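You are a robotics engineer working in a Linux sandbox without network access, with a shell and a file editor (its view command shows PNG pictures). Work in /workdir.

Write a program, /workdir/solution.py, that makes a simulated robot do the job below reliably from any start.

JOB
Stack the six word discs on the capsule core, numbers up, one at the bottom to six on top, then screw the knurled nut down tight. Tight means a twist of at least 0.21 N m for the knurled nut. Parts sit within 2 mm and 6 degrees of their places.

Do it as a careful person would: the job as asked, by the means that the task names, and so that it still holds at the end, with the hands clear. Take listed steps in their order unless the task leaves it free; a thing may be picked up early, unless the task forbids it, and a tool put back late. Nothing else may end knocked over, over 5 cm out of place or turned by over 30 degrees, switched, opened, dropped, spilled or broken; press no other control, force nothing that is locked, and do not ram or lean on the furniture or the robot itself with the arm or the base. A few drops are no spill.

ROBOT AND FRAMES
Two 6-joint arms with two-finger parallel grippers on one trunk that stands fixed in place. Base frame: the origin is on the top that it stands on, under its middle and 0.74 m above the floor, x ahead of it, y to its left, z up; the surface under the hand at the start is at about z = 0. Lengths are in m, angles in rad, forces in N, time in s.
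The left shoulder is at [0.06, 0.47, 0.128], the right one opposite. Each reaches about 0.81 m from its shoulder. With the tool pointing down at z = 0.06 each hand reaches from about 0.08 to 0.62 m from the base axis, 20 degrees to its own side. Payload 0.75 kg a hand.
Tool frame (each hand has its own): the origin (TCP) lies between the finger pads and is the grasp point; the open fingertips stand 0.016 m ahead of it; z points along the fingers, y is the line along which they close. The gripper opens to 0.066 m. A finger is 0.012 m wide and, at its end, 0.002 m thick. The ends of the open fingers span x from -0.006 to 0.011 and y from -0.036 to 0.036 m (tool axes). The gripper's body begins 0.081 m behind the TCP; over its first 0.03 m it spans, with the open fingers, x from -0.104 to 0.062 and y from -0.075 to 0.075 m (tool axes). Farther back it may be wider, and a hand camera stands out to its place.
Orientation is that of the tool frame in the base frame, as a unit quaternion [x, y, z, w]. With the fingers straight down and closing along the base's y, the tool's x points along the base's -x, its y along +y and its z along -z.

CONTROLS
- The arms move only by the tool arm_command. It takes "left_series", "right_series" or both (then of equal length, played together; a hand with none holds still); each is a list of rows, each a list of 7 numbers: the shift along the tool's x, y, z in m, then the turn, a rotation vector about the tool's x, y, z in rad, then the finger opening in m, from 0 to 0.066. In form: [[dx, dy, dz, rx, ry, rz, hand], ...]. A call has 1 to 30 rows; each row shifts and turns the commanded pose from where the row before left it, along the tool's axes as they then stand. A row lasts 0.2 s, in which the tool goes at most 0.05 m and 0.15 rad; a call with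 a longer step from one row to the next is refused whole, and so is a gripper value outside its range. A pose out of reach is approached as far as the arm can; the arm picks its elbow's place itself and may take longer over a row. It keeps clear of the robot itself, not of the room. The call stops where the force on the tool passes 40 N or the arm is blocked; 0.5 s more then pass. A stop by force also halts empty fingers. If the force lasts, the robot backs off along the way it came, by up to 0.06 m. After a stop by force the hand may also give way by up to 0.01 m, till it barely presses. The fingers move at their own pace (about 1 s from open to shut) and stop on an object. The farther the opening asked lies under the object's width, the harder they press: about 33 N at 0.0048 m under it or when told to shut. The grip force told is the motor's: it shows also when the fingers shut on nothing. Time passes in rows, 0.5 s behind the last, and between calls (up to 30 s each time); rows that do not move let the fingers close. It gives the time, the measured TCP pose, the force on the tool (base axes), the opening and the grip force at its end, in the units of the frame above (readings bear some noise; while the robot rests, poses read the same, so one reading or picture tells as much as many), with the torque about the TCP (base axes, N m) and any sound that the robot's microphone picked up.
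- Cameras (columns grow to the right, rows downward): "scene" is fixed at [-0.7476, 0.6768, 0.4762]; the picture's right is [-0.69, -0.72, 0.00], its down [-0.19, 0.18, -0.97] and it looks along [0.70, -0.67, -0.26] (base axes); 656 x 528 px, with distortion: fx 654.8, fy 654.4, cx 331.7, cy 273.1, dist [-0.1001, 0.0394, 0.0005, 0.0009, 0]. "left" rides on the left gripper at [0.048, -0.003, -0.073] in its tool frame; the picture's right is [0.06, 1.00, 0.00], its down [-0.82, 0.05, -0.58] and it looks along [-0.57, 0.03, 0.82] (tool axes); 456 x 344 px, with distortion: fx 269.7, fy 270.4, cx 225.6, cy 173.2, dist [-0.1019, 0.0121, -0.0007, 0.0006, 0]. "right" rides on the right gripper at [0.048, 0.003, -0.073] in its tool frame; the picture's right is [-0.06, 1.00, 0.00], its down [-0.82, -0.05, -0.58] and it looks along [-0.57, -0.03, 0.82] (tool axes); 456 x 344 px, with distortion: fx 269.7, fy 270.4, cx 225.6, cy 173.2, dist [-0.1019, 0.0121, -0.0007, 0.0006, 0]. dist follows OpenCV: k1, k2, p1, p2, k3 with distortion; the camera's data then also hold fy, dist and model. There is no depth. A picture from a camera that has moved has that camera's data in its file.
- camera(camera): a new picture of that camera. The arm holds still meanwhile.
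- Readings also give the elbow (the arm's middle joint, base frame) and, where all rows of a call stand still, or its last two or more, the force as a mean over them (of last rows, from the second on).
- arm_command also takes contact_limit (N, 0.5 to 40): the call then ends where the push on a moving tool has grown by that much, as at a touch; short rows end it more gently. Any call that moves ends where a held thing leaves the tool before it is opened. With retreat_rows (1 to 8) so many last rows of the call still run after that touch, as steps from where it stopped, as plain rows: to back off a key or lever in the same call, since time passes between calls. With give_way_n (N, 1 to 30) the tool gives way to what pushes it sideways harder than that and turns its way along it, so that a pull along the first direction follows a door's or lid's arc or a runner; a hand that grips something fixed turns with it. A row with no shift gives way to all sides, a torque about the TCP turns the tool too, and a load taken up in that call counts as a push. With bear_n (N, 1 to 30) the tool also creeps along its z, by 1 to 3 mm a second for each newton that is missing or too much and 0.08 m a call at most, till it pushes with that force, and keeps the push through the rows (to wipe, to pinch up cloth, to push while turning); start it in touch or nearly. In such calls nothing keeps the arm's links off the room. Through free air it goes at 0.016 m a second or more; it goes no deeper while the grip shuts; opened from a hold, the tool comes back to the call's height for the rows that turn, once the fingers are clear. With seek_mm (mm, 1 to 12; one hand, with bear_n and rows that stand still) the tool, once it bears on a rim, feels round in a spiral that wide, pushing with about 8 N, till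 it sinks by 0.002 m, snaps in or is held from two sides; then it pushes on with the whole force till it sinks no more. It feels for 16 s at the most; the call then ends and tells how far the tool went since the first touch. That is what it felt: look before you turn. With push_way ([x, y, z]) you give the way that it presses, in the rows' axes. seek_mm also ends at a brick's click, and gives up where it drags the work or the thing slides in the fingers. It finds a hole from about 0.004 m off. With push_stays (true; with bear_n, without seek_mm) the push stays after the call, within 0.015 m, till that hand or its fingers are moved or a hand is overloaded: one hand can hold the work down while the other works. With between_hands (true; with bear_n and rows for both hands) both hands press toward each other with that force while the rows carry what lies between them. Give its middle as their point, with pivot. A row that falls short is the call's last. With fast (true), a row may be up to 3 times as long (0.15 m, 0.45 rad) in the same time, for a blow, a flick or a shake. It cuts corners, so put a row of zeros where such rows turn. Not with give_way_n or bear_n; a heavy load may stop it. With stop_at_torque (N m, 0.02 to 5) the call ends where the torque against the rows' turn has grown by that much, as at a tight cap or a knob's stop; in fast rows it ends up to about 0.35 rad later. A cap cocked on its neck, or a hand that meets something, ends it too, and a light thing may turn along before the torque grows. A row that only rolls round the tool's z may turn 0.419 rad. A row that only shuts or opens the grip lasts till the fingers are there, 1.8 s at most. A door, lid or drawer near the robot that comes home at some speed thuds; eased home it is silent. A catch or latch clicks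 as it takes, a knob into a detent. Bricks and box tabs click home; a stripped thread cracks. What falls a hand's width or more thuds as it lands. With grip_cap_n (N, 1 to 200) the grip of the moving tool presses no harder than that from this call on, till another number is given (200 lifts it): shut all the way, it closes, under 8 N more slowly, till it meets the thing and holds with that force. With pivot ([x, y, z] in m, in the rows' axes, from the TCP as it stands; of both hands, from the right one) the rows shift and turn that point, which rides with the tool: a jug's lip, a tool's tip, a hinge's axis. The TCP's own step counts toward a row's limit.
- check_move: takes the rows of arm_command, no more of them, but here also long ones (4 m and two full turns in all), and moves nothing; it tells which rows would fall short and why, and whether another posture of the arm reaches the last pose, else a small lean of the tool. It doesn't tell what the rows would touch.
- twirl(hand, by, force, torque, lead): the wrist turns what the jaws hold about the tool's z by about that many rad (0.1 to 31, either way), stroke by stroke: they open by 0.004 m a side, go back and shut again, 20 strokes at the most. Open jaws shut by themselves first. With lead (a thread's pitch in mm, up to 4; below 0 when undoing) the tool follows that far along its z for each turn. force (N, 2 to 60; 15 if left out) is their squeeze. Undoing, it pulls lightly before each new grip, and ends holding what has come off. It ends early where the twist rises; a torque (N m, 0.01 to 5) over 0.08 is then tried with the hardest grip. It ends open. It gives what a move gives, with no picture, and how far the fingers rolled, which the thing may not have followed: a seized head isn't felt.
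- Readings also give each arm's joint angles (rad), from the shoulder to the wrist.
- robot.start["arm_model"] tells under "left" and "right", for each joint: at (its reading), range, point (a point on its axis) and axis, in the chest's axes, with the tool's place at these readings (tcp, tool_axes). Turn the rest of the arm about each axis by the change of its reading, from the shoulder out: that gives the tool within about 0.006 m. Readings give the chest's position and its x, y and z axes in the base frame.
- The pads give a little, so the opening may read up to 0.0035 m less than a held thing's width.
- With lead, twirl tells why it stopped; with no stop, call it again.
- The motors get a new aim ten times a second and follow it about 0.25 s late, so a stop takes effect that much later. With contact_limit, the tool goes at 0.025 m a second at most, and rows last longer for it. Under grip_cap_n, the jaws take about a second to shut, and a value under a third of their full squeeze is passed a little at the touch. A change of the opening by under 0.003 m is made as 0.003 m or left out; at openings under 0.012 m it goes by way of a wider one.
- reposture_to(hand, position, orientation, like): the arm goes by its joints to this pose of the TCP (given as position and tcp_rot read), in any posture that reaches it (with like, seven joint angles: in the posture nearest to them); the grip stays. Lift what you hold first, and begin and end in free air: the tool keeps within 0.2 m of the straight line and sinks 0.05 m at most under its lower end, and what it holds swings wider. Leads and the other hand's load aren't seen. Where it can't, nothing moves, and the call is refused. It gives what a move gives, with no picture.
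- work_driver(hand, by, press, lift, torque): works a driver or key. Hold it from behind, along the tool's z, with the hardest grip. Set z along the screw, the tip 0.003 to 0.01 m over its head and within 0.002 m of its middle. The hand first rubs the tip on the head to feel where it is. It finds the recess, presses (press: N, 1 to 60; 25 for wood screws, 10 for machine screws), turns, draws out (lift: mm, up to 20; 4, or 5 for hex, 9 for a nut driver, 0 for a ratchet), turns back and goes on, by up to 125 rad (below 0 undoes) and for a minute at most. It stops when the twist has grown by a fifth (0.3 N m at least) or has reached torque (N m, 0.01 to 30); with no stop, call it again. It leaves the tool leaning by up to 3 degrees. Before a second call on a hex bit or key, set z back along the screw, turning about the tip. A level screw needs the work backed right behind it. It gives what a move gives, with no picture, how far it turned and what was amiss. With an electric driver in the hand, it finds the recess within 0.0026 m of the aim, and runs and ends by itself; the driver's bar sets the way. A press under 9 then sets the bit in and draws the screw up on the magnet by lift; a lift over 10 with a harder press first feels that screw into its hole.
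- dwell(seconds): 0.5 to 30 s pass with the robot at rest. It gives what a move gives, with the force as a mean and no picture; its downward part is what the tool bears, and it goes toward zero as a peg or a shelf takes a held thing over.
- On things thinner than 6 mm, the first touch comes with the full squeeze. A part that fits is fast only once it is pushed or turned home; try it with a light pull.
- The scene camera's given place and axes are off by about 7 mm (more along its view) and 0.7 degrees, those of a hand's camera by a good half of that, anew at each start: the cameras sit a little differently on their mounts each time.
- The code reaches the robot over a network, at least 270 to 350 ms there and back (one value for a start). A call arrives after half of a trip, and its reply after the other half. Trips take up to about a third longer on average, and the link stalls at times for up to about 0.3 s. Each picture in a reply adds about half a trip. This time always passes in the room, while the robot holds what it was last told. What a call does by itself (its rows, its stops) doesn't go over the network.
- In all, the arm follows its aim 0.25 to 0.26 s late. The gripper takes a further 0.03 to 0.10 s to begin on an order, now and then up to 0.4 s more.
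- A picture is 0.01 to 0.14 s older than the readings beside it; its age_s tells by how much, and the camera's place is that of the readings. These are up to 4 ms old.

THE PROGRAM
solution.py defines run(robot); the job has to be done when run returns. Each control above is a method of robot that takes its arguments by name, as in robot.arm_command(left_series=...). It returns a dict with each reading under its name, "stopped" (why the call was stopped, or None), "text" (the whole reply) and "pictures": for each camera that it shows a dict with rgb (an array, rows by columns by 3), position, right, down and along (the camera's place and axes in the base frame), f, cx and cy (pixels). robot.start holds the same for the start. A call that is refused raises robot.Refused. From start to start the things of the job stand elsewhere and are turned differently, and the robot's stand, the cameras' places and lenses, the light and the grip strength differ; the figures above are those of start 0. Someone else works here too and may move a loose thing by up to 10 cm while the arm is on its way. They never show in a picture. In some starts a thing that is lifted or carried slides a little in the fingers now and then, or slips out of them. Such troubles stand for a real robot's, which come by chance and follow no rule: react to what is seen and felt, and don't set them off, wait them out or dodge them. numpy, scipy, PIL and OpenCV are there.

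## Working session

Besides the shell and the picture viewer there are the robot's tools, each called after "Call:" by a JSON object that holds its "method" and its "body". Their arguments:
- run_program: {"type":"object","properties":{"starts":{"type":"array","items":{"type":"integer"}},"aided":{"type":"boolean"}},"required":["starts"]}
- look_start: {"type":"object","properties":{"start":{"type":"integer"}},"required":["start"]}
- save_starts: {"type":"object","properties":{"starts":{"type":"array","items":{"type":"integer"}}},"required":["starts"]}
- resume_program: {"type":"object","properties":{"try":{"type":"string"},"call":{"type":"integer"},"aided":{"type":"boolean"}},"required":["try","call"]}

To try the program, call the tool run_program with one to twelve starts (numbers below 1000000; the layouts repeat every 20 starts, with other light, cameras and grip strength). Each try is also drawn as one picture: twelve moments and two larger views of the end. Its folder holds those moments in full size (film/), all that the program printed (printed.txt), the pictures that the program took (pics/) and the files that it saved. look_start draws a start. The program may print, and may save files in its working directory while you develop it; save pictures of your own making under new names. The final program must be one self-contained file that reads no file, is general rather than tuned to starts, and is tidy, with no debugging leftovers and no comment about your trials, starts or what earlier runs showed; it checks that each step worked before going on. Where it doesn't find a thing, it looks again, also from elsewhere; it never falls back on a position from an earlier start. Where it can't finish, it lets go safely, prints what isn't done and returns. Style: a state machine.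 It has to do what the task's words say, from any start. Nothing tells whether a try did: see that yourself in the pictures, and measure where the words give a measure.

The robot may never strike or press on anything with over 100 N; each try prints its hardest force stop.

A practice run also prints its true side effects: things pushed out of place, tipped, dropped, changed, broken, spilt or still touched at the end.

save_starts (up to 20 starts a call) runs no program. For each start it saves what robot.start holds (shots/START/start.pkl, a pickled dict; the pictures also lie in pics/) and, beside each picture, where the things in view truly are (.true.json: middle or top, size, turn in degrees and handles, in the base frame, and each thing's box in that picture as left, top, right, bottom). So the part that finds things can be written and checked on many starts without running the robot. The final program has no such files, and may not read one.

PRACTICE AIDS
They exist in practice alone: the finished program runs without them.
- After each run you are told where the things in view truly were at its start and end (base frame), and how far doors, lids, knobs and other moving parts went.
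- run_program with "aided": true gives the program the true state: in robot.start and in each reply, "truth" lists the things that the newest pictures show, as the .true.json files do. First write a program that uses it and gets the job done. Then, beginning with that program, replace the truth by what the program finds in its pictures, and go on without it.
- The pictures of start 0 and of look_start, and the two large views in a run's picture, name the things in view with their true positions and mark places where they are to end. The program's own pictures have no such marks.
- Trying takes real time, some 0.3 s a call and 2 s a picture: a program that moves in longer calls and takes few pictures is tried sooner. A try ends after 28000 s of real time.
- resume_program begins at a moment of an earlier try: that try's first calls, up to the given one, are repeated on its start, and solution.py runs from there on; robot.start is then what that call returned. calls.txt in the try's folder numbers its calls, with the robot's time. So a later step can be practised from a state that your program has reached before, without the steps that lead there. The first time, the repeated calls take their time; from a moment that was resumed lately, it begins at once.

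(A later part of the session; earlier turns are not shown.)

View /workdir/dev/m.png

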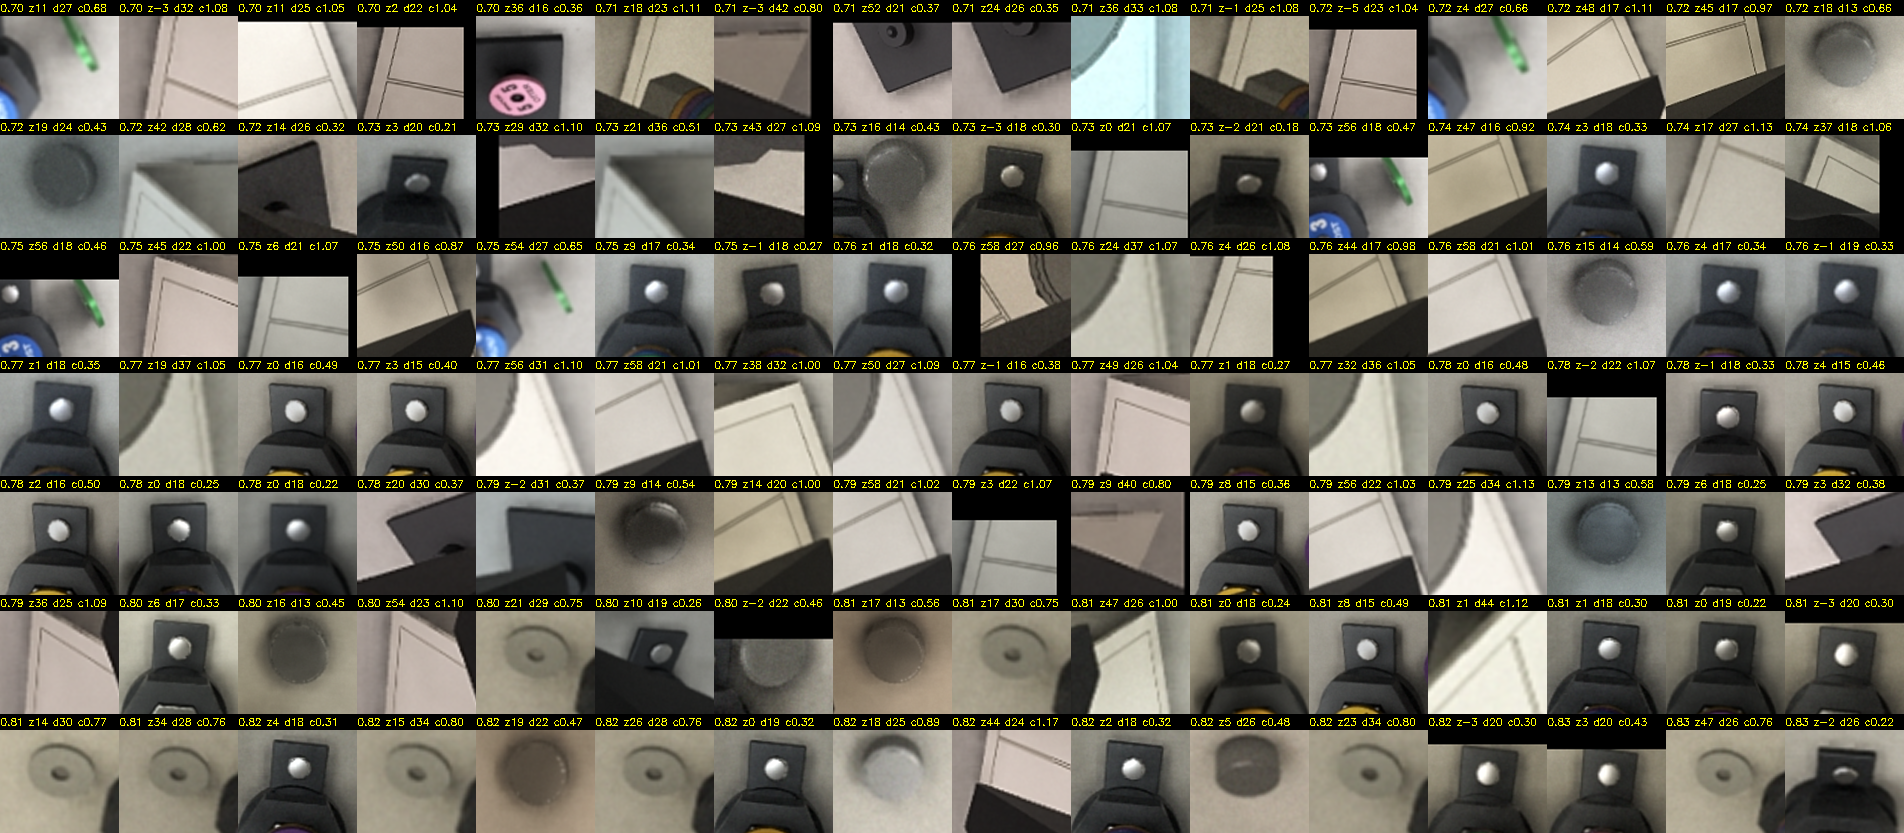

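```bash
cd /workdir && wc -l src/*.py && cat src/10_head.py src/20_vision.py
```

```text
  164 src/10_head.py
  401 src/20_vision.py
  223 src/30_arm.py
  510 src/40_job.py
 1298 total
"""Stack the six word discs on the capsule core, then screw the knurled nut down tight.

The hand cameras find every part by fitting its outline. Each grasp and each placement is
measured against the fingers in the same picture, so errors of the arm's readings drop out.
Lengths are in metres and angles in radians.
"""
from dataclasses import dataclass
from enum import Enum, auto

import cv2
import numpy as np
from scipy.spatial.transform import Rotation

UP = np.array([0.0, 0.0, 1.0])

# The parts. Discs go by their numbers, one to six; the leaflet gives the colour of each.
NUT = 7
DISC_HUES = {1: 42.0, 2: 275.0, 3: 213.0, 4: 130.0, 5: 345.0}
GREY_DISC = 6
DISC_RADIUS, DISC_THICKNESS, HOLE_RADIUS = 0.015, 0.003, 0.0042
NUT_RADIUS, NUT_HEIGHT = 0.014, 0.014
NUT_FLAT_RADIUS, KNURL_RADIUS, NUT_BEVEL = 0.0126, 0.0138, 0.0011
CORE_SEAT, CORE_TIP, SHAFT_RADIUS = 0.021, 0.048, 0.004

# The gripper: widest opening, fingertips ahead of the TCP, and the outline of a fingertip
# as (x, y beyond the pad's face, z) in the tool frame.
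WIDE_OPEN = 0.066
FINGERTIP = 0.016
FINGER_OUTLINE = np.array([[0.0099, 0.0053, 0.008], [0.0088, 0.0001, 0.016],
                           [-0.0016, 0.0001, 0.016], [-0.0038, 0.0001, 0.0038]])

# The arms: a row's longest step, the longest span from shoulder to wrist that is used, the joints'
# dead bands (the shoulder's for each metre of reach) and the least turn worth asking of each.
MOST_ROWS, ROW_SHIFT, ROW_TURN, ROW_ROLL = 30, 0.048, 0.12, 0.4
LONGEST_STRETCH = 0.597
DEAD_BANDS = np.array([0.0062, 0.056, 0.013, 0.010, 0.009, 0.008])
LEAST_TURNS = np.array([0.001, 0.002, 0.003, 0.005, 0.005, 0.01])
TOUCH_FORCE, BEARING_FORCE, PRESSING_FORCE = 6.0, 7.0, 14.0

# Pictures: the least detail of a printed face at two distances, the support for a usable fit and
# for a clear one, and the part of the table that is searched (x from, x to, y from, y to).
PRINT_DISTANCES, LEAST_PRINT = (0.1, 0.4), (0.185, 0.09)
LEAST_SUPPORT, CLEAR_SUPPORT = 0.55, 0.75
WORK_AREA = (-0.08, 0.5, -0.56, 0.56)

# The job: where the left hand waits (the right one opposite), the height of the TCP in transit,
# the span from shoulder to wrist that leaves room for corrections, and the tries for each part.
PARKING = np.array([0.24, 0.38, 0.22])
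TRANSIT_HEIGHT = 0.09
EASY_STRETCH, MOST_LEAN = 0.585, 0.5
MOST_TRIES, MOST_APPROACHES = 10, 8

# Grasps: the opening before one, and the middle of the part's top face in the tool frame, for a
# disc on its post, a disc flat on the table and the nut. A held disc looks nearer to the camera than
# it is, by this much in the base frame for the left hand.
PICK_OPENING = 0.048
POST_HOLD, TABLE_HOLD, NUT_HOLD = np.array([[0.0025, 0.0, 0.0095], [0.0025, 0.0, 0.012], [0.0015, 0.0, 0.005]])
DISC_OFFSET = np.array([-0.0003, 0.0009, 0.0])

# Screwing: the nut's top when just set on and when seated, the TCP's height meanwhile, the wrist's
# swing to either side, the squeezes (N), and the twists (N m) that tell of seating, that count as
# tight, that are aimed at, and that the wrist's friction adds to a reading.
NUT_STARTED, NUT_SEATED, SCREWING_HEIGHT = 0.0606, 0.0536, 0.0605
WRIST_SWING, MOST_STROKES = 2.7, 16
LIGHT_SQUEEZE, FULL_SQUEEZE = 15, 200
SEATING_TWIST, TIGHT_TWIST, AIMED_TWIST, WRIST_FRICTION = 0.08, 0.21, 0.3, 0.05


# ---------------------------------------------------------------- geometry

def turn(vector):
    return cv2.Rodrigues(np.asarray(vector, float))[0]


def turn_vector(matrix):
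    return Rotation.from_matrix(matrix).as_rotvec()


def proper(matrix):
    """The rotation nearest to a matrix of rounded readings."""
    return Rotation.from_matrix(matrix).as_matrix()


def unit(vectors):
    return vectors / np.maximum(np.linalg.norm(vectors, axis=-1, keepdims=True), 1e-12)


def swing_onto(direction, goal):
    """The least rotation that takes one unit vector onto another."""
    axis = np.cross(direction, goal)
    return turn(unit(axis) * np.arctan2(np.linalg.norm(axis), direction @ goal))


def flat_distance(a, b):
    return float(np.hypot(a[0] - b[0], a[1] - b[1]))


def wrap(angle):
    return (angle + np.pi) % (2 * np.pi) - np.pi


def slant(axes):
    """The angle between a part's own z axis and the vertical."""
    return float(np.arccos(np.clip(axes[2, 2], -1, 1)))


def ring(radius, z=0.0, sides=48, y=0.0):
    angles = np.arange(sides) * 2 * np.pi / sides
    return np.c_[radius * np.cos(angles), y + radius * np.sin(angles), np.full(sides, z)]


def prism(radius, bottom, top, sides=48, y=0.0):
    return np.vstack([ring(radius, bottom, sides, y), ring(radius, top, sides, y)])


def box(xs, ys, zs):
    return np.array([[x, y, z] for x in xs for y in ys for z in zs])


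@dataclass
class Pose:
    position: np.ndarray
    axes: np.ndarray

    def place(self, points):
        return self.position + points @ self.axes.T

    def local(self, points):
        return (points - self.position) @ self.axes

    def carry(self, other):
        return Pose(self.place(other.position), self.axes @ other.axes)

    def relative(self, other):
        return Pose(self.local(other.position), self.axes.T @ other.axes)


def upright(position, yaw=0.0):
    return Pose(np.asarray(position, float), turn(UP * yaw))


# The holder of the core, about the core's axis on the table: plate, flange, hex collar; bolts.
HOLDER_SOLIDS = [box((-0.012, 0.012), (-0.044, 0.044), (0.0, 0.003)), prism(0.026, 0.0, 0.008),
                 prism(0.02656, 0.008, 0.0182, 6)]
BOLT_PLACE = 0.0342
HOLDER_BOLTS = [ring(0.0045, 0.006, 24, y) for y in (-BOLT_PLACE, BOLT_PLACE)]


def part_height(part):
    return NUT_HEIGHT if part == NUT else DISC_THICKNESS


def part_radius(part):
    return NUT_RADIUS if part == NUT else DISC_RADIUS


def part_solid(part):
    """A disc or the nut, about the middle of its top face."""
    return prism(part_radius(part), -part_height(part), 0.0)


def part_name(part):
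    return "the knurled nut" if part == NUT else f"disc {part}"


# ---------------------------------------------------------------- pictures

class Picture:
    """A hand camera's picture, with the poses of the camera and the tool when it was taken."""

    def __init__(self, data, camera, tool, gap):
        self.image = np.asarray(data["rgb"], np.float32)
        self.crisp = self.image - cv2.GaussianBlur(self.image, (0, 0), 3.0)
        self.focal = np.array([data["f"], data.get("fy", data["f"])], float)
        self.centre = np.array([data["cx"], data["cy"]], float)
        self.lens = np.array(data.get("dist", np.zeros(5)), float)
        self.camera, self.tool, self.gap = camera, tool, gap
        brightness = self.image.mean(axis=2)
        bright = brightness > 0.65 * np.percentile(brightness, 90)
        self.white = np.median(self.image[bright], axis=0)
        self.level = float(self.white.mean())
        self.grain = float(np.percentile(np.linalg.norm(self.crisp[bright], axis=1), 30))
        self.fingers = self.mask([])
        for side in (1, -1):
            a, b, c, d = self.project(tool.place(finger_outline(gap, side)))
            wedge = np.array([b + 900 * unit(a - b), b, c, c + 900 * unit(d - c)])
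            cv2.fillConvexPoly(self.fingers, np.round(wedge).astype(np.int32), 1)
        self.fingers = cv2.dilate(self.fingers, np.ones((7, 7), np.uint8))

    def project(self, points):
        local = self.camera.local(points)
        depth = np.maximum(local[..., 2], 0.01)
        x, y = np.clip(local[..., 0] / depth, -1.5, 1.5), np.clip(local[..., 1] / depth, -1.5, 1.5)
        k1, k2, p1, p2, k3 = self.lens
        r = x * x + y * y
        gain = 1 + r * (k1 + r * (k2 + r * k3))
        u = x * gain + 2 * p1 * x * y + p2 * (r + 2 * x * x)
        v = y * gain + p1 * (r + 2 * y * y) + 2 * p2 * x * y
        return np.stack([u, v], axis=-1) * self.focal + self.centre

    def pixel_size(self, point):
        return float(self.camera.local(point)[2] / self.focal[0])

    def sample(self, pixels, crisp=False):
        """The colours at these pixels; if crisp, less the soft shading around them."""
        grid = pixels.astype(np.float32).reshape(pixels.shape[0], -1, 2)
        values = cv2.remap(self.crisp if crisp else self.image, grid, None, cv2.INTER_LINEAR, borderMode=cv2.BORDER_REPLICATE)
        return values.reshape(pixels.shape[:-1] + (3,))

    def mask(self, solids, margin=0):
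        """The pixels that these convex solids cover."""
        covered = np.zeros(self.image.shape[:2], np.uint8)
        for solid in solids:
            hull = cv2.convexHull(np.round(self.project(solid) * 16).astype(np.int32))
            cv2.fillConvexPoly(covered, hull, 1, shift=4)
        return cv2.dilate(covered, np.ones((2 * margin + 1,) * 2, np.uint8))

    def shows(self, pixels, hidden):
        """Which of these pixels lie in the picture and outside the mask."""
        height, width = hidden.shape
        u, v = np.round(pixels[..., 0]).astype(int), np.round(pixels[..., 1]).astype(int)
        inside = (u > 2) & (u < width - 3) & (v > 2) & (v < height - 3)
        return inside & (hidden[np.clip(v, 0, height - 1), np.clip(u, 0, width - 1)] == 0)

    def outline(self, pose, solid, spacing=2.5):
        """Points on a convex solid's outline, in its own frame, with their outward normals."""
        pixels = self.project(pose.place(solid))
        first = cv2.convexHull(pixels.astype(np.float32), returnPoints=False).ravel()
        second = np.roll(first, -1)
        sides = pixels[second] - pixels[first]
        lengths = np.maximum(np.linalg.norm(sides, axis=1), 1e-6)
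        ends = np.cumsum(lengths)
        along = np.linspace(0, ends[-1], int(np.clip(ends[-1] / spacing, 24, 200)), endpoint=False)
        side = np.searchsorted(ends, along, side="right")
        share = (1 - (ends[side] - along) / lengths[side])[:, None]
        normals = unit(sides[side][:, ::-1] * [1, -1])
        return solid[first[side]] * (1 - share) + solid[second[side]] * share, normals

    def edges(self, pixels, normals, reach, polarity):
        """The offset of the edge along each normal, and its contrast.

        Polarity 1 asks for an edge that is brighter outside, -1 darker outside, 0 for any.
        """
        steps = np.arange(-reach - 1.5, reach + 1.51, 0.5)
        lines = pixels[:, None] + steps[None, :, None] * normals[:, None]
        sideways = normals[:, None, ::-1] * [1, -1]
        profile = sum(self.sample(lines + shift * sideways) for shift in (-1, 0, 1)) / 3
        change, steps = profile[:, 3:] - profile[:, :-3], (steps[3:] + steps[:-3]) / 2
        polarity = np.broadcast_to(polarity, len(pixels))[:, None]
        slope = np.where(polarity == 0, np.linalg.norm(change, axis=2) / np.sqrt(3),
                         change.mean(axis=2) * polarity)
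        peaks = (slope[:, 1:-1] >= slope[:, :-2]) & (slope[:, 1:-1] >= slope[:, 2:])
        merit = np.where(peaks, slope[:, 1:-1], 0) * np.exp(-0.5 * (steps[1:-1] / reach) ** 2)
        best, rows = merit.argmax(axis=1) + 1, np.arange(len(pixels))
        before, peak, after = (slope[rows, best + k] for k in (-1, 0, 1))
        fraction = (after - before) / np.maximum(2 * (2 * peak - before - after), 1e-6)
        contrast = np.where(merit.max(axis=1) > 0, peak, 0) / self.level
        return steps[best] + 0.5 * np.clip(fraction, -1, 1), contrast

    def plan_view(self, z, cell, hidden):
        """The picture laid out on the level z: its points, their colours and which are seen."""
        x, y, height = self.camera.position - z * UP
        span = 1.35 * height
        xs = np.arange(max(WORK_AREA[0], x - span), min(WORK_AREA[1], x + span), cell)
        ys = np.arange(max(WORK_AREA[2], y - span), min(WORK_AREA[3], y + span), cell)
        points = np.stack(np.broadcast_arrays(xs[None], ys[:, None], z), axis=-1)
        pixels = self.project(points)
        seen = self.shows(pixels, hidden) & (np.hypot(points[..., 0] - x, points[..., 1] - y) < span)
        return points, self.sample(pixels), seen


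def camera_pose(data):
    return Pose(np.array(data["position"]), proper(np.array([data["right"], data["down"], data["along"]]).T))


def finger_outline(gap, side):
    return (FINGER_OUTLINE + [0, gap / 2, 0]) * [1, side, 1]


def strongest(score, least, spacing, most):
    """The row and column of the highest local peaks of a score map."""
    peaks = (score >= cv2.dilate(score, np.ones((spacing, spacing), np.uint8))) & (score > least)
    return sorted(zip(*np.nonzero(peaks)), key=lambda cell: -score[cell])[:most]


@dataclass
class Fit:
    pose: Pose
    support: float   # the share of the visible outline that lies on an edge
    visible: float   # the share of the outline that is in view


def slide_onto_edges(picture, pose, contour, reach):
    """Shift a model across the view to where most of its outline lies on edges."""
    points, normals, polarity, _ = contour(pose)
    if len(points) < 12:
        return pose
    pixels = picture.project(pose.place(points))
    steps = np.arange(-reach, reach + 0.1, 1.5)
    shifts = np.stack(np.meshgrid(steps, steps), axis=-1).reshape(-1, 1, 2)
    change = picture.sample(pixels + shifts + 1.5 * normals) - picture.sample(pixels + shifts - 1.5 * normals)
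    slope = np.where(polarity == 0, np.linalg.norm(change, axis=2) / np.sqrt(3), change.mean(axis=2) * polarity)
    best = shifts[np.tanh(slope / (0.15 * picture.level)).mean(axis=1).argmax(), 0]
    shift = picture.camera.axes[:, :2] @ best * picture.pixel_size(pose.position)
    return Pose(pose.position + shift, pose.axes)


def fit_contour(picture, pose, contour, reaches, shift_slack, turn_slack, least_contrast):
    """Move a model until its outline lies on the picture's edges.

    contour(pose) gives the visible outline's points, normals and polarities, and its share of
    the whole. The slacks tell how far the model may plausibly be from the pose given.
    """
    guess = pose
    stiffness = 1 / np.r_[np.broadcast_to(shift_slack, 3), np.broadcast_to(turn_slack, 3)] ** 2
    for reach in reaches:
        points, normals, polarity, visible = contour(pose)
        if len(points) < 12:
            return Fit(pose, 0.0, 0.0)
        pixels = picture.project(pose.place(points))
        offsets, contrast = picture.edges(pixels, normals, reach, polarity)
        targets = pixels + offsets[:, None] * normals
        trust = np.clip(contrast / least_contrast - 0.7, 0, 1)
        for _ in range(4):
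            world = pose.place(points)
            pixels = picture.project(world)
            miss = ((targets - pixels) * normals).sum(axis=1)
            slopes = np.stack([((picture.project(world + 1e-5 * axis) - pixels) * normals).sum(axis=1) / 1e-5
                               for axis in np.eye(3)], axis=1)
            slopes = np.hstack([slopes, np.cross(world - pose.position, slopes)])
            weights = trust / (1 + (miss / (0.25 * reach)) ** 2)
            drift = np.r_[pose.position - guess.position, turn_vector(pose.axes @ guess.axes.T)]
            step = np.linalg.solve(slopes.T @ (slopes * weights[:, None]) + np.diag(stiffness),
                                   slopes.T @ (weights * miss) - stiffness * drift)
            pose = Pose(pose.position + step[:3], turn(step[3:]) @ pose.axes)
    return Fit(pose, float(np.mean((contrast > least_contrast) & (np.abs(miss) < 0.9))), visible)


# ---------------------------------------------------------------- what the pictures show

def fit_fingers(picture):
    """Where the fingertips, and so the tool, truly are in the picture."""
    def contour(pose):
        points, normals = [], []
        for side in (1, -1):
            corners = finger_outline(picture.gap, side)
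            pixels = picture.project(pose.place(corners))
            for k in range(3):
                share = np.linspace(0.14, 0.86, 16)[:, None]
                points.append(corners[k] * (1 - share) + corners[k + 1] * share)
                normals.append(np.tile(unit(pixels[k + 1] - pixels[k])[::-1] * [-side, side], (16, 1)))
        return np.vstack(points), np.vstack(normals), np.ones(96), 1.0

    fits = []
    for farther in (0.0, -0.005, 0.005, -0.01, 0.01):
        guess = Pose(picture.tool.position + farther * picture.camera.axes[:, 2], picture.tool.axes)
        guess = slide_onto_edges(picture, guess, contour, 30)
        fits.append(fit_contour(picture, guess, contour, (7, 5, 3, 2, 2), 0.01, 0.008, 0.08))
    return max(fits, key=lambda fit: fit.support)


def fit_holder(picture, pose, top, covers, turn_slack, search):
    """Fit the core's holder, which is stacked up to the height top; covers are solids in front of it."""
    def contour(pose):
        hidden = picture.fingers | picture.mask(covers + [pose.place(prism(DISC_RADIUS, CORE_SEAT, top))], 4)
        solids = [pose.place(solid) for solid in HOLDER_SOLIDS]
        body = picture.mask(solids)
        collar = picture.mask(solids[1:] + [pose.place(prism(SHAFT_RADIUS, 0, CORE_TIP, 12))], 2)
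        pieces, whole = [], 0
        for solid, polarity in [(s, 1) for s in HOLDER_SOLIDS] + [(b, -1) for b in HOLDER_BOLTS]:
            points, normals = picture.outline(pose, solid)
            pixels = picture.project(pose.place(points))
            beside = np.clip(pixels + 2 * normals, 3, np.array(body.shape[::-1]) - 4)
            outer = picture.shows(beside, body if polarity > 0 else collar)
            keep = outer & picture.shows(pixels, hidden)
            pieces.append((points[keep], normals[keep], np.full(keep.sum(), polarity)))
            whole += outer.sum()
        points, normals, polarity = (np.concatenate(column) for column in zip(*pieces))
        return points, normals, polarity, len(points) / max(whole, len(points), 1)

    pose = slide_onto_edges(picture, pose, contour, search / picture.pixel_size(pose.position))
    return fit_contour(picture, pose, contour, (7, 5, 3, 2, 2), 0.02, turn_slack, 0.05)


def holder_guesses(picture):
    """Rough poses of dark things that are shaped like the holder."""
    cell = 0.002
    points, colours, seen = picture.plan_view(0.008, cell, picture.fingers)
    darkness = (np.clip((0.5 - colours.mean(axis=2) / picture.level) / 0.12, -1, 1) * seen).astype(np.float32)
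    x, y = np.meshgrid(np.arange(-30, 31) * cell, np.arange(-30, 31) * cell)
    yaws, scores = np.radians(np.arange(0, 180, 12)), []
    for yaw in yaws:
        across, along = x * np.cos(yaw) + y * np.sin(yaw), y * np.cos(yaw) - x * np.sin(yaw)
        beyond = np.minimum(np.hypot(x, y) - 0.026, np.maximum(abs(across) - 0.012, abs(along) - 0.044))
        inner, outer = (beyond < -0.001) & (np.hypot(x, y) > 0.019), (beyond > 0.004) & (beyond < 0.012)
        scores.append(cv2.filter2D(darkness, -1, inner / inner.sum() - outer / outer.sum(),
                                   borderType=cv2.BORDER_CONSTANT))
    scores = np.array(scores)
    return [upright(points[peak] * [1, 1, 0], yaws[scores[:, peak[0], peak[1]].argmax()])
            for peak in strongest(scores.max(axis=0), 0.8, 15, 4)]


def find_holder(picture, top=CORE_SEAT, known=None):
    """The best fit of the holder, or None; near a place where it is known to be, less has to show."""
    fits = []
    for guess in holder_guesses(picture) + [known] * bool(known):
        fit = fit_holder(picture, guess, top, [], (0.03, 0.03, 0.2), 0.012)
        fit = fit_holder(picture, fit.pose, top, [], (0.03, 0.03, 0.1), 0.0)
        expected = known and flat_distance(fit.pose.position, known.position) < 0.025
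        if (fit.support > (0.62 if expected else 0.7) and fit.visible > (0.45 if expected else 0.6)
                and abs(fit.pose.position[2]) < 0.04 and slant(fit.pose.axes) < 0.2):
            fits.append(fit)
    return max(fits, key=lambda fit: fit.support * fit.visible, default=None)


def part_contour(picture, part, pose, hidden):
    """The rims of a part's top face, and the lower edges of its walls where these show."""
    bevel = NUT_BEVEL if part == NUT else 0.0
    radius, height = KNURL_RADIUS if part == NUT else DISC_RADIUS, part_height(part)
    points, normals = picture.outline(pose, prism(radius, bevel - height, -bevel))
    wall = points[:, 2] < -bevel - 0.001
    pieces = [picture.outline(pose, ring(radius, -bevel)), (points[wall], normals[wall]),
              picture.outline(pose, ring(NUT_FLAT_RADIUS if part == NUT else HOLE_RADIUS))]
    if part != NUT:
        points, normals = picture.outline(pose, ring(HOLE_RADIUS, -height))
        sight = pose.local(picture.camera.position) - points
        through = np.linalg.norm((points + sight * height / sight[:, 2:])[:, :2], axis=1) < HOLE_RADIUS
        pieces.append((points[through], normals[through]))
    points, normals = (np.concatenate(column) for column in zip(*pieces))
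    keep = picture.shows(picture.project(pose.place(points)), hidden)
    return points[keep], normals[keep], np.zeros(keep.sum()), keep.mean()


def search_part(picture, part, pose, hidden, across, along, grain=0.8):
    """Try a part within these distances across and along the line of sight.

    Gives the best place at each distance from the camera, the best of them first.
    """
    points, normals, _, visible = part_contour(picture, part, pose, hidden)
    if len(points) < 12:
        return [Fit(pose, 0.0, 0.0)]
    size, sight = picture.pixel_size(pose.position), unit(pose.position - picture.camera.position)
    middle = picture.project(pose.position)
    spokes = picture.project(pose.place(points)) - middle
    distance = np.linalg.norm(pose.position - picture.camera.position)
    step = max(grain, across / size / 12)
    steps = np.arange(-int(across / size / step), int(across / size / step) + 1) * step
    shifts, fits = np.stack(np.meshgrid(steps, steps), axis=-1).reshape(-1, 1, 2), []
    for farther in np.linspace(-along, along, 2 * int(along / distance * np.abs(spokes).max() / grain) + 3):
        pixels = middle + spokes * distance / (distance + farther) + shifts
        inner, on, outer = (picture.sample(pixels + offset * normals, True) for offset in (-1.2, 0, 1.2))
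        contrast = (cv2.blur(outer - inner, (3, 1)) ** 2).sum(axis=2)
        if part == NUT:
            contrast += 2 * ((outer + inner - 2 * on) ** 2).sum(axis=2)
        score = np.tanh(np.sqrt(contrast) / (0.035 * picture.level + 6 * picture.grain)).mean(axis=1)
        shift = picture.camera.axes[:, :2] @ shifts[score.argmax(), 0] * size * (1 + farther / distance)
        fits.append(Fit(Pose(pose.position + sight * farther + shift, pose.axes), float(score.max()), visible))
    return sorted(fits, key=lambda fit: -fit.support)


def fit_part(picture, part, pose, hidden, across, along, turn_slack=0.01):
    """Fit a disc or the nut near this pose of its top face."""
    guesses = [fit.pose for fit in search_part(picture, part, pose, hidden, across, along)[:3]]
    if part == NUT:
        size = picture.pixel_size(guesses[0].position)
        return search_part(picture, part, guesses[0], hidden, 1.6 * size, 8 * size, 0.2)[0]
    return max((fit_contour(picture, guess, lambda pose: part_contour(picture, part, pose, hidden),
                            (2, 1.5, 1.5), 0.003, turn_slack, 0.02) for guess in guesses + [pose]),
               key=lambda fit: fit.support)


def fit_held(picture, part, pose):
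    """Fit a part in the fingers, where it may have slid, or swung about the line of the pinch."""
    fit = fit_part(picture, part, pose, picture.fingers, 0.003, 0.003, 0.1)
    if fit.support > CLEAR_SUPPORT:
        return fit
    swung = [fit_part(picture, part, Pose(pose.position, turn(picture.tool.axes[:, 1] * swing) @ pose.axes),
                      picture.fingers, 0.008, 0.01, 0.1) for swing in (0.0, -0.2, 0.2, -0.4, 0.4)]
    return max([fit] + swung, key=lambda fit: fit.support - 0.2 * np.linalg.norm(turn_vector(fit.pose.axes @ pose.axes.T)))


def read_face(picture, pose, hidden):
    """The colour of a round face against the table's white, and whether it bears print."""
    pixels = picture.project(pose.place(np.vstack([ring(r) for r in np.linspace(0.0058, 0.0118, 6)])))
    seen = picture.shows(pixels, hidden).reshape(6, -1)
    if seen.mean() < 0.2:
        return np.zeros(3), False
    colours = picture.sample(pixels).reshape(6, -1, 3) / picture.white
    shade = colours.mean(axis=2)
    detail = np.abs(shade - (np.roll(shade, 3, axis=1) + np.roll(shade, -3, axis=1)) / 2)
    chroma = np.ptp(colours[seen], axis=1)
    colour = np.median(colours[seen][chroma >= np.median(chroma)], axis=0)
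    least = np.interp(np.linalg.norm(pose.position - picture.camera.position), PRINT_DISTANCES, LEAST_PRINT)
    return colour, bool(np.percentile(detail[seen], 80) > least * max(colour.mean(), 0.05))


def stands_alone(picture, pose, colour, hidden):
    """Whether a nut of this colour at this pose is a thing of its own.

    A drawing has lines around it, and a corner of the stand is as dark as much of its surroundings.
    """
    around = (picture.mask([pose.place(prism(0.024, -0.016, 0.002))])
              > (picture.mask([pose.place(prism(0.0155, -0.0145, 0.0))], 3) | hidden))
    detail = np.linalg.norm(cv2.GaussianBlur(picture.crisp, (0, 0), 0.7), axis=2)
    return (around.sum() > 20 and np.percentile(detail[around], 75) < 0.05 * picture.level
            and max(colour.max(), np.percentile(picture.image[around], 25) / picture.level) > 0.45)


def disc_by_colour(colour):
    """The number of the coloured disc that has this colour; None for a grey."""
    hue, saturation, _ = cv2.cvtColor(np.float32([[colour]]), cv2.COLOR_RGB2HSV)[0, 0]
    if saturation < 0.2:
        return None
    return min(DISC_HUES, key=lambda disc: abs(wrap(np.radians(hue - DISC_HUES[disc]))))


def round_spots(picture, hidden):
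    """Rough poses of whatever is round and about as wide as a disc, best first."""
    level = 0.014
    cell = float(np.clip(0.005 * (picture.camera.position[2] - level), 0.0008, 0.0014))
    points, colours, seen = picture.plan_view(level, cell, hidden)
    colours = cv2.GaussianBlur(colours / picture.level, (0, 0), 0.8)
    dx, dy = (cv2.Sobel(colours, cv2.CV_32F, *order, scale=0.125) for order in ((1, 0), (0, 1)))
    weight = (seen / ((dx * dx + dy * dy).sum(axis=2) + 0.025 ** 2)).astype(np.float32)
    cosine, sine = (dx * dx - dy * dy).sum(axis=2) * weight, (2 * dx * dy).sum(axis=2) * weight
    half = int(0.021 / cell)
    x, y = np.meshgrid(np.arange(-half, half + 1) * cell, np.arange(-half, half + 1) * cell)
    radii, scores, bearing = np.arange(0.0125, 0.0181, 0.0011), [], 2 * np.arctan2(y, x)
    for radius in radii:
        band = np.exp(-0.5 * ((np.hypot(x, y) - radius) / 0.0006) ** 2)
        scores.append(sum(cv2.filter2D(field, -1, band * wave / band.sum(), borderType=cv2.BORDER_CONSTANT)
                          for field, wave in ((cosine, np.cos(bearing)), (sine, np.sin(bearing)))))
    return [points[peak] for peak in strongest(np.max(scores, axis=0), 0.25, int(0.016 / cell), 14)]


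@dataclass
class Sighting:
    part: int
    pose: Pose
    printed: bool
    eye: np.ndarray


def identify(picture, point, hidden, across, nut_support=0.7):
    """The disc or nut whose top face lies about this far across the view from a point, or None."""
    eye = picture.camera.position
    depth = 0.17 * np.linalg.norm(point - eye)
    fit = fit_part(picture, GREY_DISC, upright(point), hidden, across, depth)
    colour, printed = read_face(picture, fit.pose, hidden)
    part = disc_by_colour(colour) or (GREY_DISC if printed and fit.support > 0.7 else NUT)
    if part == NUT:
        fit = fit_part(picture, NUT, upright(point), hidden, max(across, 0.008), depth)
        colour, printed = read_face(picture, fit.pose, hidden)
        if fit.support < nut_support or printed or not stands_alone(picture, fit.pose, colour, hidden):
            return None
    underside = fit.pose.position[2] - part_height(part)
    if fit.support < LEAST_SUPPORT or fit.visible < 0.6 or colour.max() < 0.15 or not -0.02 < underside < 0.045:
        return None
    return Sighting(part, fit.pose, printed, eye)


def find_parts(picture, hidden):
    """Sightings of the discs and the nut that the picture shows."""
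    found = [identify(picture, point, hidden, 0.002) for point in round_spots(picture, hidden)]
    return [sighting for sighting in found if sighting]
```

```bash
cd /workdir && cat src/30_arm.py
```

```text
# ---------------------------------------------------------------- the arms

class Trouble(Exception):
    """A step did not work; the message tells what was seen or felt."""


class Chain:
    """The kinematics of one arm, by its six driven joints."""

    def __init__(self, model, chest):
        self.driven = [k for k, axis in enumerate(model["axis"]) if any(axis)]
        self.tool = Pose(np.array(model["tcp"]) + chest, proper(np.array(model["tool_axes"]).T))
        self.signs = np.r_[np.ones(5), np.sign(model["axis"][-1] @ self.tool.axes[:, 2])]
        self.rest = self.angles(model["at"])
        self.points = np.array(model["point"])[self.driven] + chest
        self.axes = unit(np.array(model["axis"])[self.driven]) * self.signs[:, None]
        self.lowest, self.highest = np.sort(np.array(model["range"])[self.driven].T * self.signs, axis=0)
        self.shoulder = self.points[1]
        self.wrist = self.tool.local(self.points[4])

    def angles(self, readings):
        """The driven joints' angles; the last one counts about the tool's z."""
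        return np.array(readings)[self.driven] * self.signs

    def room(self, angles):
        """How far the joint nearest to its limit is from it."""
        return float(np.minimum(angles - self.lowest, self.highest - angles).min())

    def forward(self, angles):
        """The tool's pose, and how it moves and turns with each joint."""
        link, axes, points = Pose(np.zeros(3), np.eye(3)), [], []
        for axis, point, angle in zip(self.axes, self.points, angles - self.rest):
            axes.append(link.axes @ axis)
            points.append(link.place(point))
            swing = turn(axis * angle)
            link = link.carry(Pose(point - swing @ point, swing))
        pose = link.carry(self.tool)
        return pose, np.hstack([np.cross(axes, pose.position - np.array(points)), axes]).T

    def inverse(self, pose, angles):
        for _ in range(40):
            now, slopes = self.forward(angles)
            miss = np.r_[pose.position - now.position, turn_vector(pose.axes @ now.axes.T)]
            step = np.linalg.solve(slopes.T @ slopes + 1e-7 * np.eye(6), slopes.T @ miss)
            angles = angles + step * min(1, 0.25 / max(np.abs(step).max(), 1e-9))
            if np.abs(step).max() < 1e-6:
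                break
        return angles

    def stretch(self, pose):
        return float(np.linalg.norm(pose.place(self.wrist) - self.shoulder))

    def within_reach(self, pose):
        """This pose, drawn toward the shoulder as far as the arm needs."""
        span = pose.place(self.wrist) - self.shoulder
        flat = np.hypot(span[0], span[1])
        room = np.sqrt(max(LONGEST_STRETCH ** 2 - span[2] ** 2, 0.0))
        return Pose(pose.position - span * [1, 1, 0] * max(0.0, 1 - room / flat), pose.axes)


def between(start, goal, pace, least=0):
    """Poses on the straight way from start to goal, at most a row's step apart."""
    shift, swing = goal.position - start.position, turn_vector(goal.axes @ start.axes.T)
    count = int(np.ceil(max(np.linalg.norm(shift) / pace, np.linalg.norm(swing) / ROW_TURN, least) - 1e-6))
    return [Pose(start.position + shift * share, turn(swing * share) @ start.axes)
            for share in np.linspace(0, 1, count + 1)[1:]]


class Arm:
    """One arm with its gripper and camera.

    The hand truly leans a few degrees from its readings. Its pose is given with that lean taken
    out, as far as the pictures have told it.
    """

    def __init__(self, robot, side):
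        self.robot, self.side = robot, side
        self.outward = 1 if side == "left" else -1
        self.chain = Chain(robot.start["arm_model"][side], np.array(robot.start["chest position"]))
        self.opening, self.tilt, self.mounts = WIDE_OPEN, np.eye(3), []
        self.read(robot.start)
        self.forget_command()
        self.mount = self.pose.relative(camera_pose(robot.camera(camera=side)["pictures"][side]))

    @property
    def pose(self):
        return Pose(self.reading.position, self.tilt @ self.reading.axes)

    def read(self, reply):
        self.reading = Pose(np.array(reply[f"{self.side}_position"]),
                            Rotation.from_quat(reply[f"{self.side}_tcp_rot"]).as_matrix())
        self.angles = self.chain.inverse(self.reading, self.chain.angles(reply[f"{self.side}_joint angles"]))
        self.gap = reply[f"{self.side}_finger_gap"]
        self.force = np.array(reply[f"{self.side}_contact_force"])
        self.moment = np.array(reply[f"{self.side}_moment"])

    def forget_command(self):
        self.command, self.pushing = self.angles, np.full(6, 0.5)

    def look(self):
        data = self.robot.camera(camera=self.side)["pictures"][self.side]
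        if self.opening == WIDE_OPEN and len(self.mounts) < 3:
            self.calibrate(Picture(data, self.pose.carry(self.mount), self.pose, self.gap))
        return Picture(data, self.pose.carry(self.mount), self.pose, self.gap)

    def calibrate(self, picture):
        """Learn the camera's place on the hand from a picture of the open fingers."""
        fit = fit_fingers(picture)
        if fit.support > 0.9:
            middle = FINGER_OUTLINE.mean(axis=0) * [1, 0, 1]
            self.mounts.append(self.mount.position + middle - picture.tool.local(fit.pose.place(middle)))
            self.mount = Pose(np.median(self.mounts, axis=0), self.mount.axes)

    def level(self, seen):
        """Learn the hand's lean from a thing that stands upright; gives that thing's pose anew."""
        local = self.pose.relative(seen)
        self.tilt = swing_onto(seen.axes[:, 2], UP) @ self.tilt
        return self.pose.carry(local)

    def stance(self, lean=0.0):
        """Fingers down and closing along x, leaning away from the shoulder by this much."""
        return turn(UP * -self.outward * np.pi / 2) @ turn([0, -lean, 0]) @ np.diag([-1.0, 1.0, -1.0])

    def dead_bands(self, pose):
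        bands = DEAD_BANDS.copy()
        bands[1] *= flat_distance(pose.position, self.chain.shoulder)
        return bands

    def send(self, commands, rest=0, **options):
        """Play joint commands as rows; gives the reason of a stop, or None."""
        aim, rows = self.chain.forward(self.command)[0], []
        for command in commands:
            for pose in between(aim, self.chain.forward(command)[0], ROW_SHIFT, 1):
                step = aim.relative(pose)
                rows.append([*step.position.tolist(), *turn_vector(step.axes).tolist(), self.opening])
                aim = pose
            self.pushing = np.clip(self.pushing + (command - self.command) / self.dead_bands(aim), 0, 1)
            self.command = command
        rows += [[0.0] * 6 + [self.opening]] * rest
        return self.play(rows, **options)

    def play(self, rows, **options):
        for first in range(0, len(rows), MOST_ROWS):
            reply = self.robot.arm_command(**{f"{self.side}_series": rows[first:first + MOST_ROWS]}, **options)
            self.read(reply)
            if reply["stopped"] or "out of reach" in reply["text"]:
                self.forget_command()
                return reply["stopped"] or f"a pose is out of the {self.side} arm's reach"
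        return None

    def glide(self, goals, pace, **options):
        """Go along straight lines through these poses; gives the reason of a stop, or None.

        A joint only moves once its command has crossed a dead band of friction, so the command
        is led ahead on the side toward which the joint is to move. At each corner the arm is
        given time to arrive.
        """
        angles, pushing, start, commands = self.angles, self.pushing, self.reading, []
        lead = self.command - angles + (1 - pushing) * self.dead_bands(start)
        for goal in goals:
            goal = Pose(goal.position, self.tilt.T @ goal.axes)
            for pose in between(start, goal, pace):
                wanted = self.chain.inverse(self.chain.within_reach(pose), angles)
                if self.chain.room(wanted) < min(0.02, self.chain.room(self.angles) - 0.01):
                    raise Trouble(f"the {self.side} arm cannot take a pose on its way")
                moving = np.abs(wanted - angles) > LEAST_TURNS
                pushing = np.where(moving, wanted > angles, pushing)
                offset = lead - (1 - pushing) * self.dead_bands(pose)
                if not commands:
                    commands.append(angles + offset)
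                angles = np.where(moving, wanted, angles)
                commands.append(angles + offset)
            commands += commands[-1:] * 2 * bool(between(start, goal, pace))
            start = goal
        return self.send(commands[:-1], **options)

    def go(self, *goals, pace=0.025):
        stop = self.glide(goals, pace)
        if stop:
            raise Trouble(stop)

    def travel(self, goal):
        """Go to a pose, by a way that leads over all that lies on the table."""
        first, last = (Pose(np.r_[pose.position[:2], max(pose.position[2], TRANSIT_HEIGHT)], pose.axes)
                       for pose in (self.pose, goal))
        unwound = Pose(first.position, first.axes @ turn(UP * (np.clip(self.angles[5], -1.5, 1.5) - self.angles[5])))
        self.go(first, unwound, last, goal)

    def park(self):
        self.travel(Pose(PARKING * [1, self.outward, 1], self.stance()))

    def nudge(self, shift, rows=1):
        """Shift the command a little."""
        aim = self.chain.forward(self.command)[0]
        stop = self.send([self.chain.inverse(self.chain.within_reach(Pose(aim.position + shift * share, aim.axes)), self.command)
                          for share in np.arange(1, rows + 1) / rows])
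        if stop:
            raise Trouble(stop)

    def settle(self, position, across, along):
        """Correct by the readings until the TCP is this near to a place, across and in height."""
        for _ in range(8):
            miss = position - self.pose.position
            off = np.array([np.hypot(miss[0], miss[1]) / across] * 2 + [abs(miss[2]) / along])
            if off.max() < 1:
                return True
            if self.force[2] > BEARING_FORCE and miss[2] < -along:
                break
            self.nudge(np.clip(miss, -0.004, 0.004) * (off > 0.5))
        return False

    def roll(self, angle, step=ROW_ROLL, rest=0, **options):
        """Turn the wrist alone; gives the reason of a stop, or None."""
        count = max(1, int(np.ceil(abs(angle) / step)))
        self.command = self.command + np.eye(6)[5] * angle
        rows = [[0.0] * 5 + [angle / count, self.opening]] * count + [[0.0] * 6 + [self.opening]] * rest
        return self.play(rows, **options)

    def grip(self, opening, **options):
        self.opening = opening
        self.send([], rest=1, **options)
```

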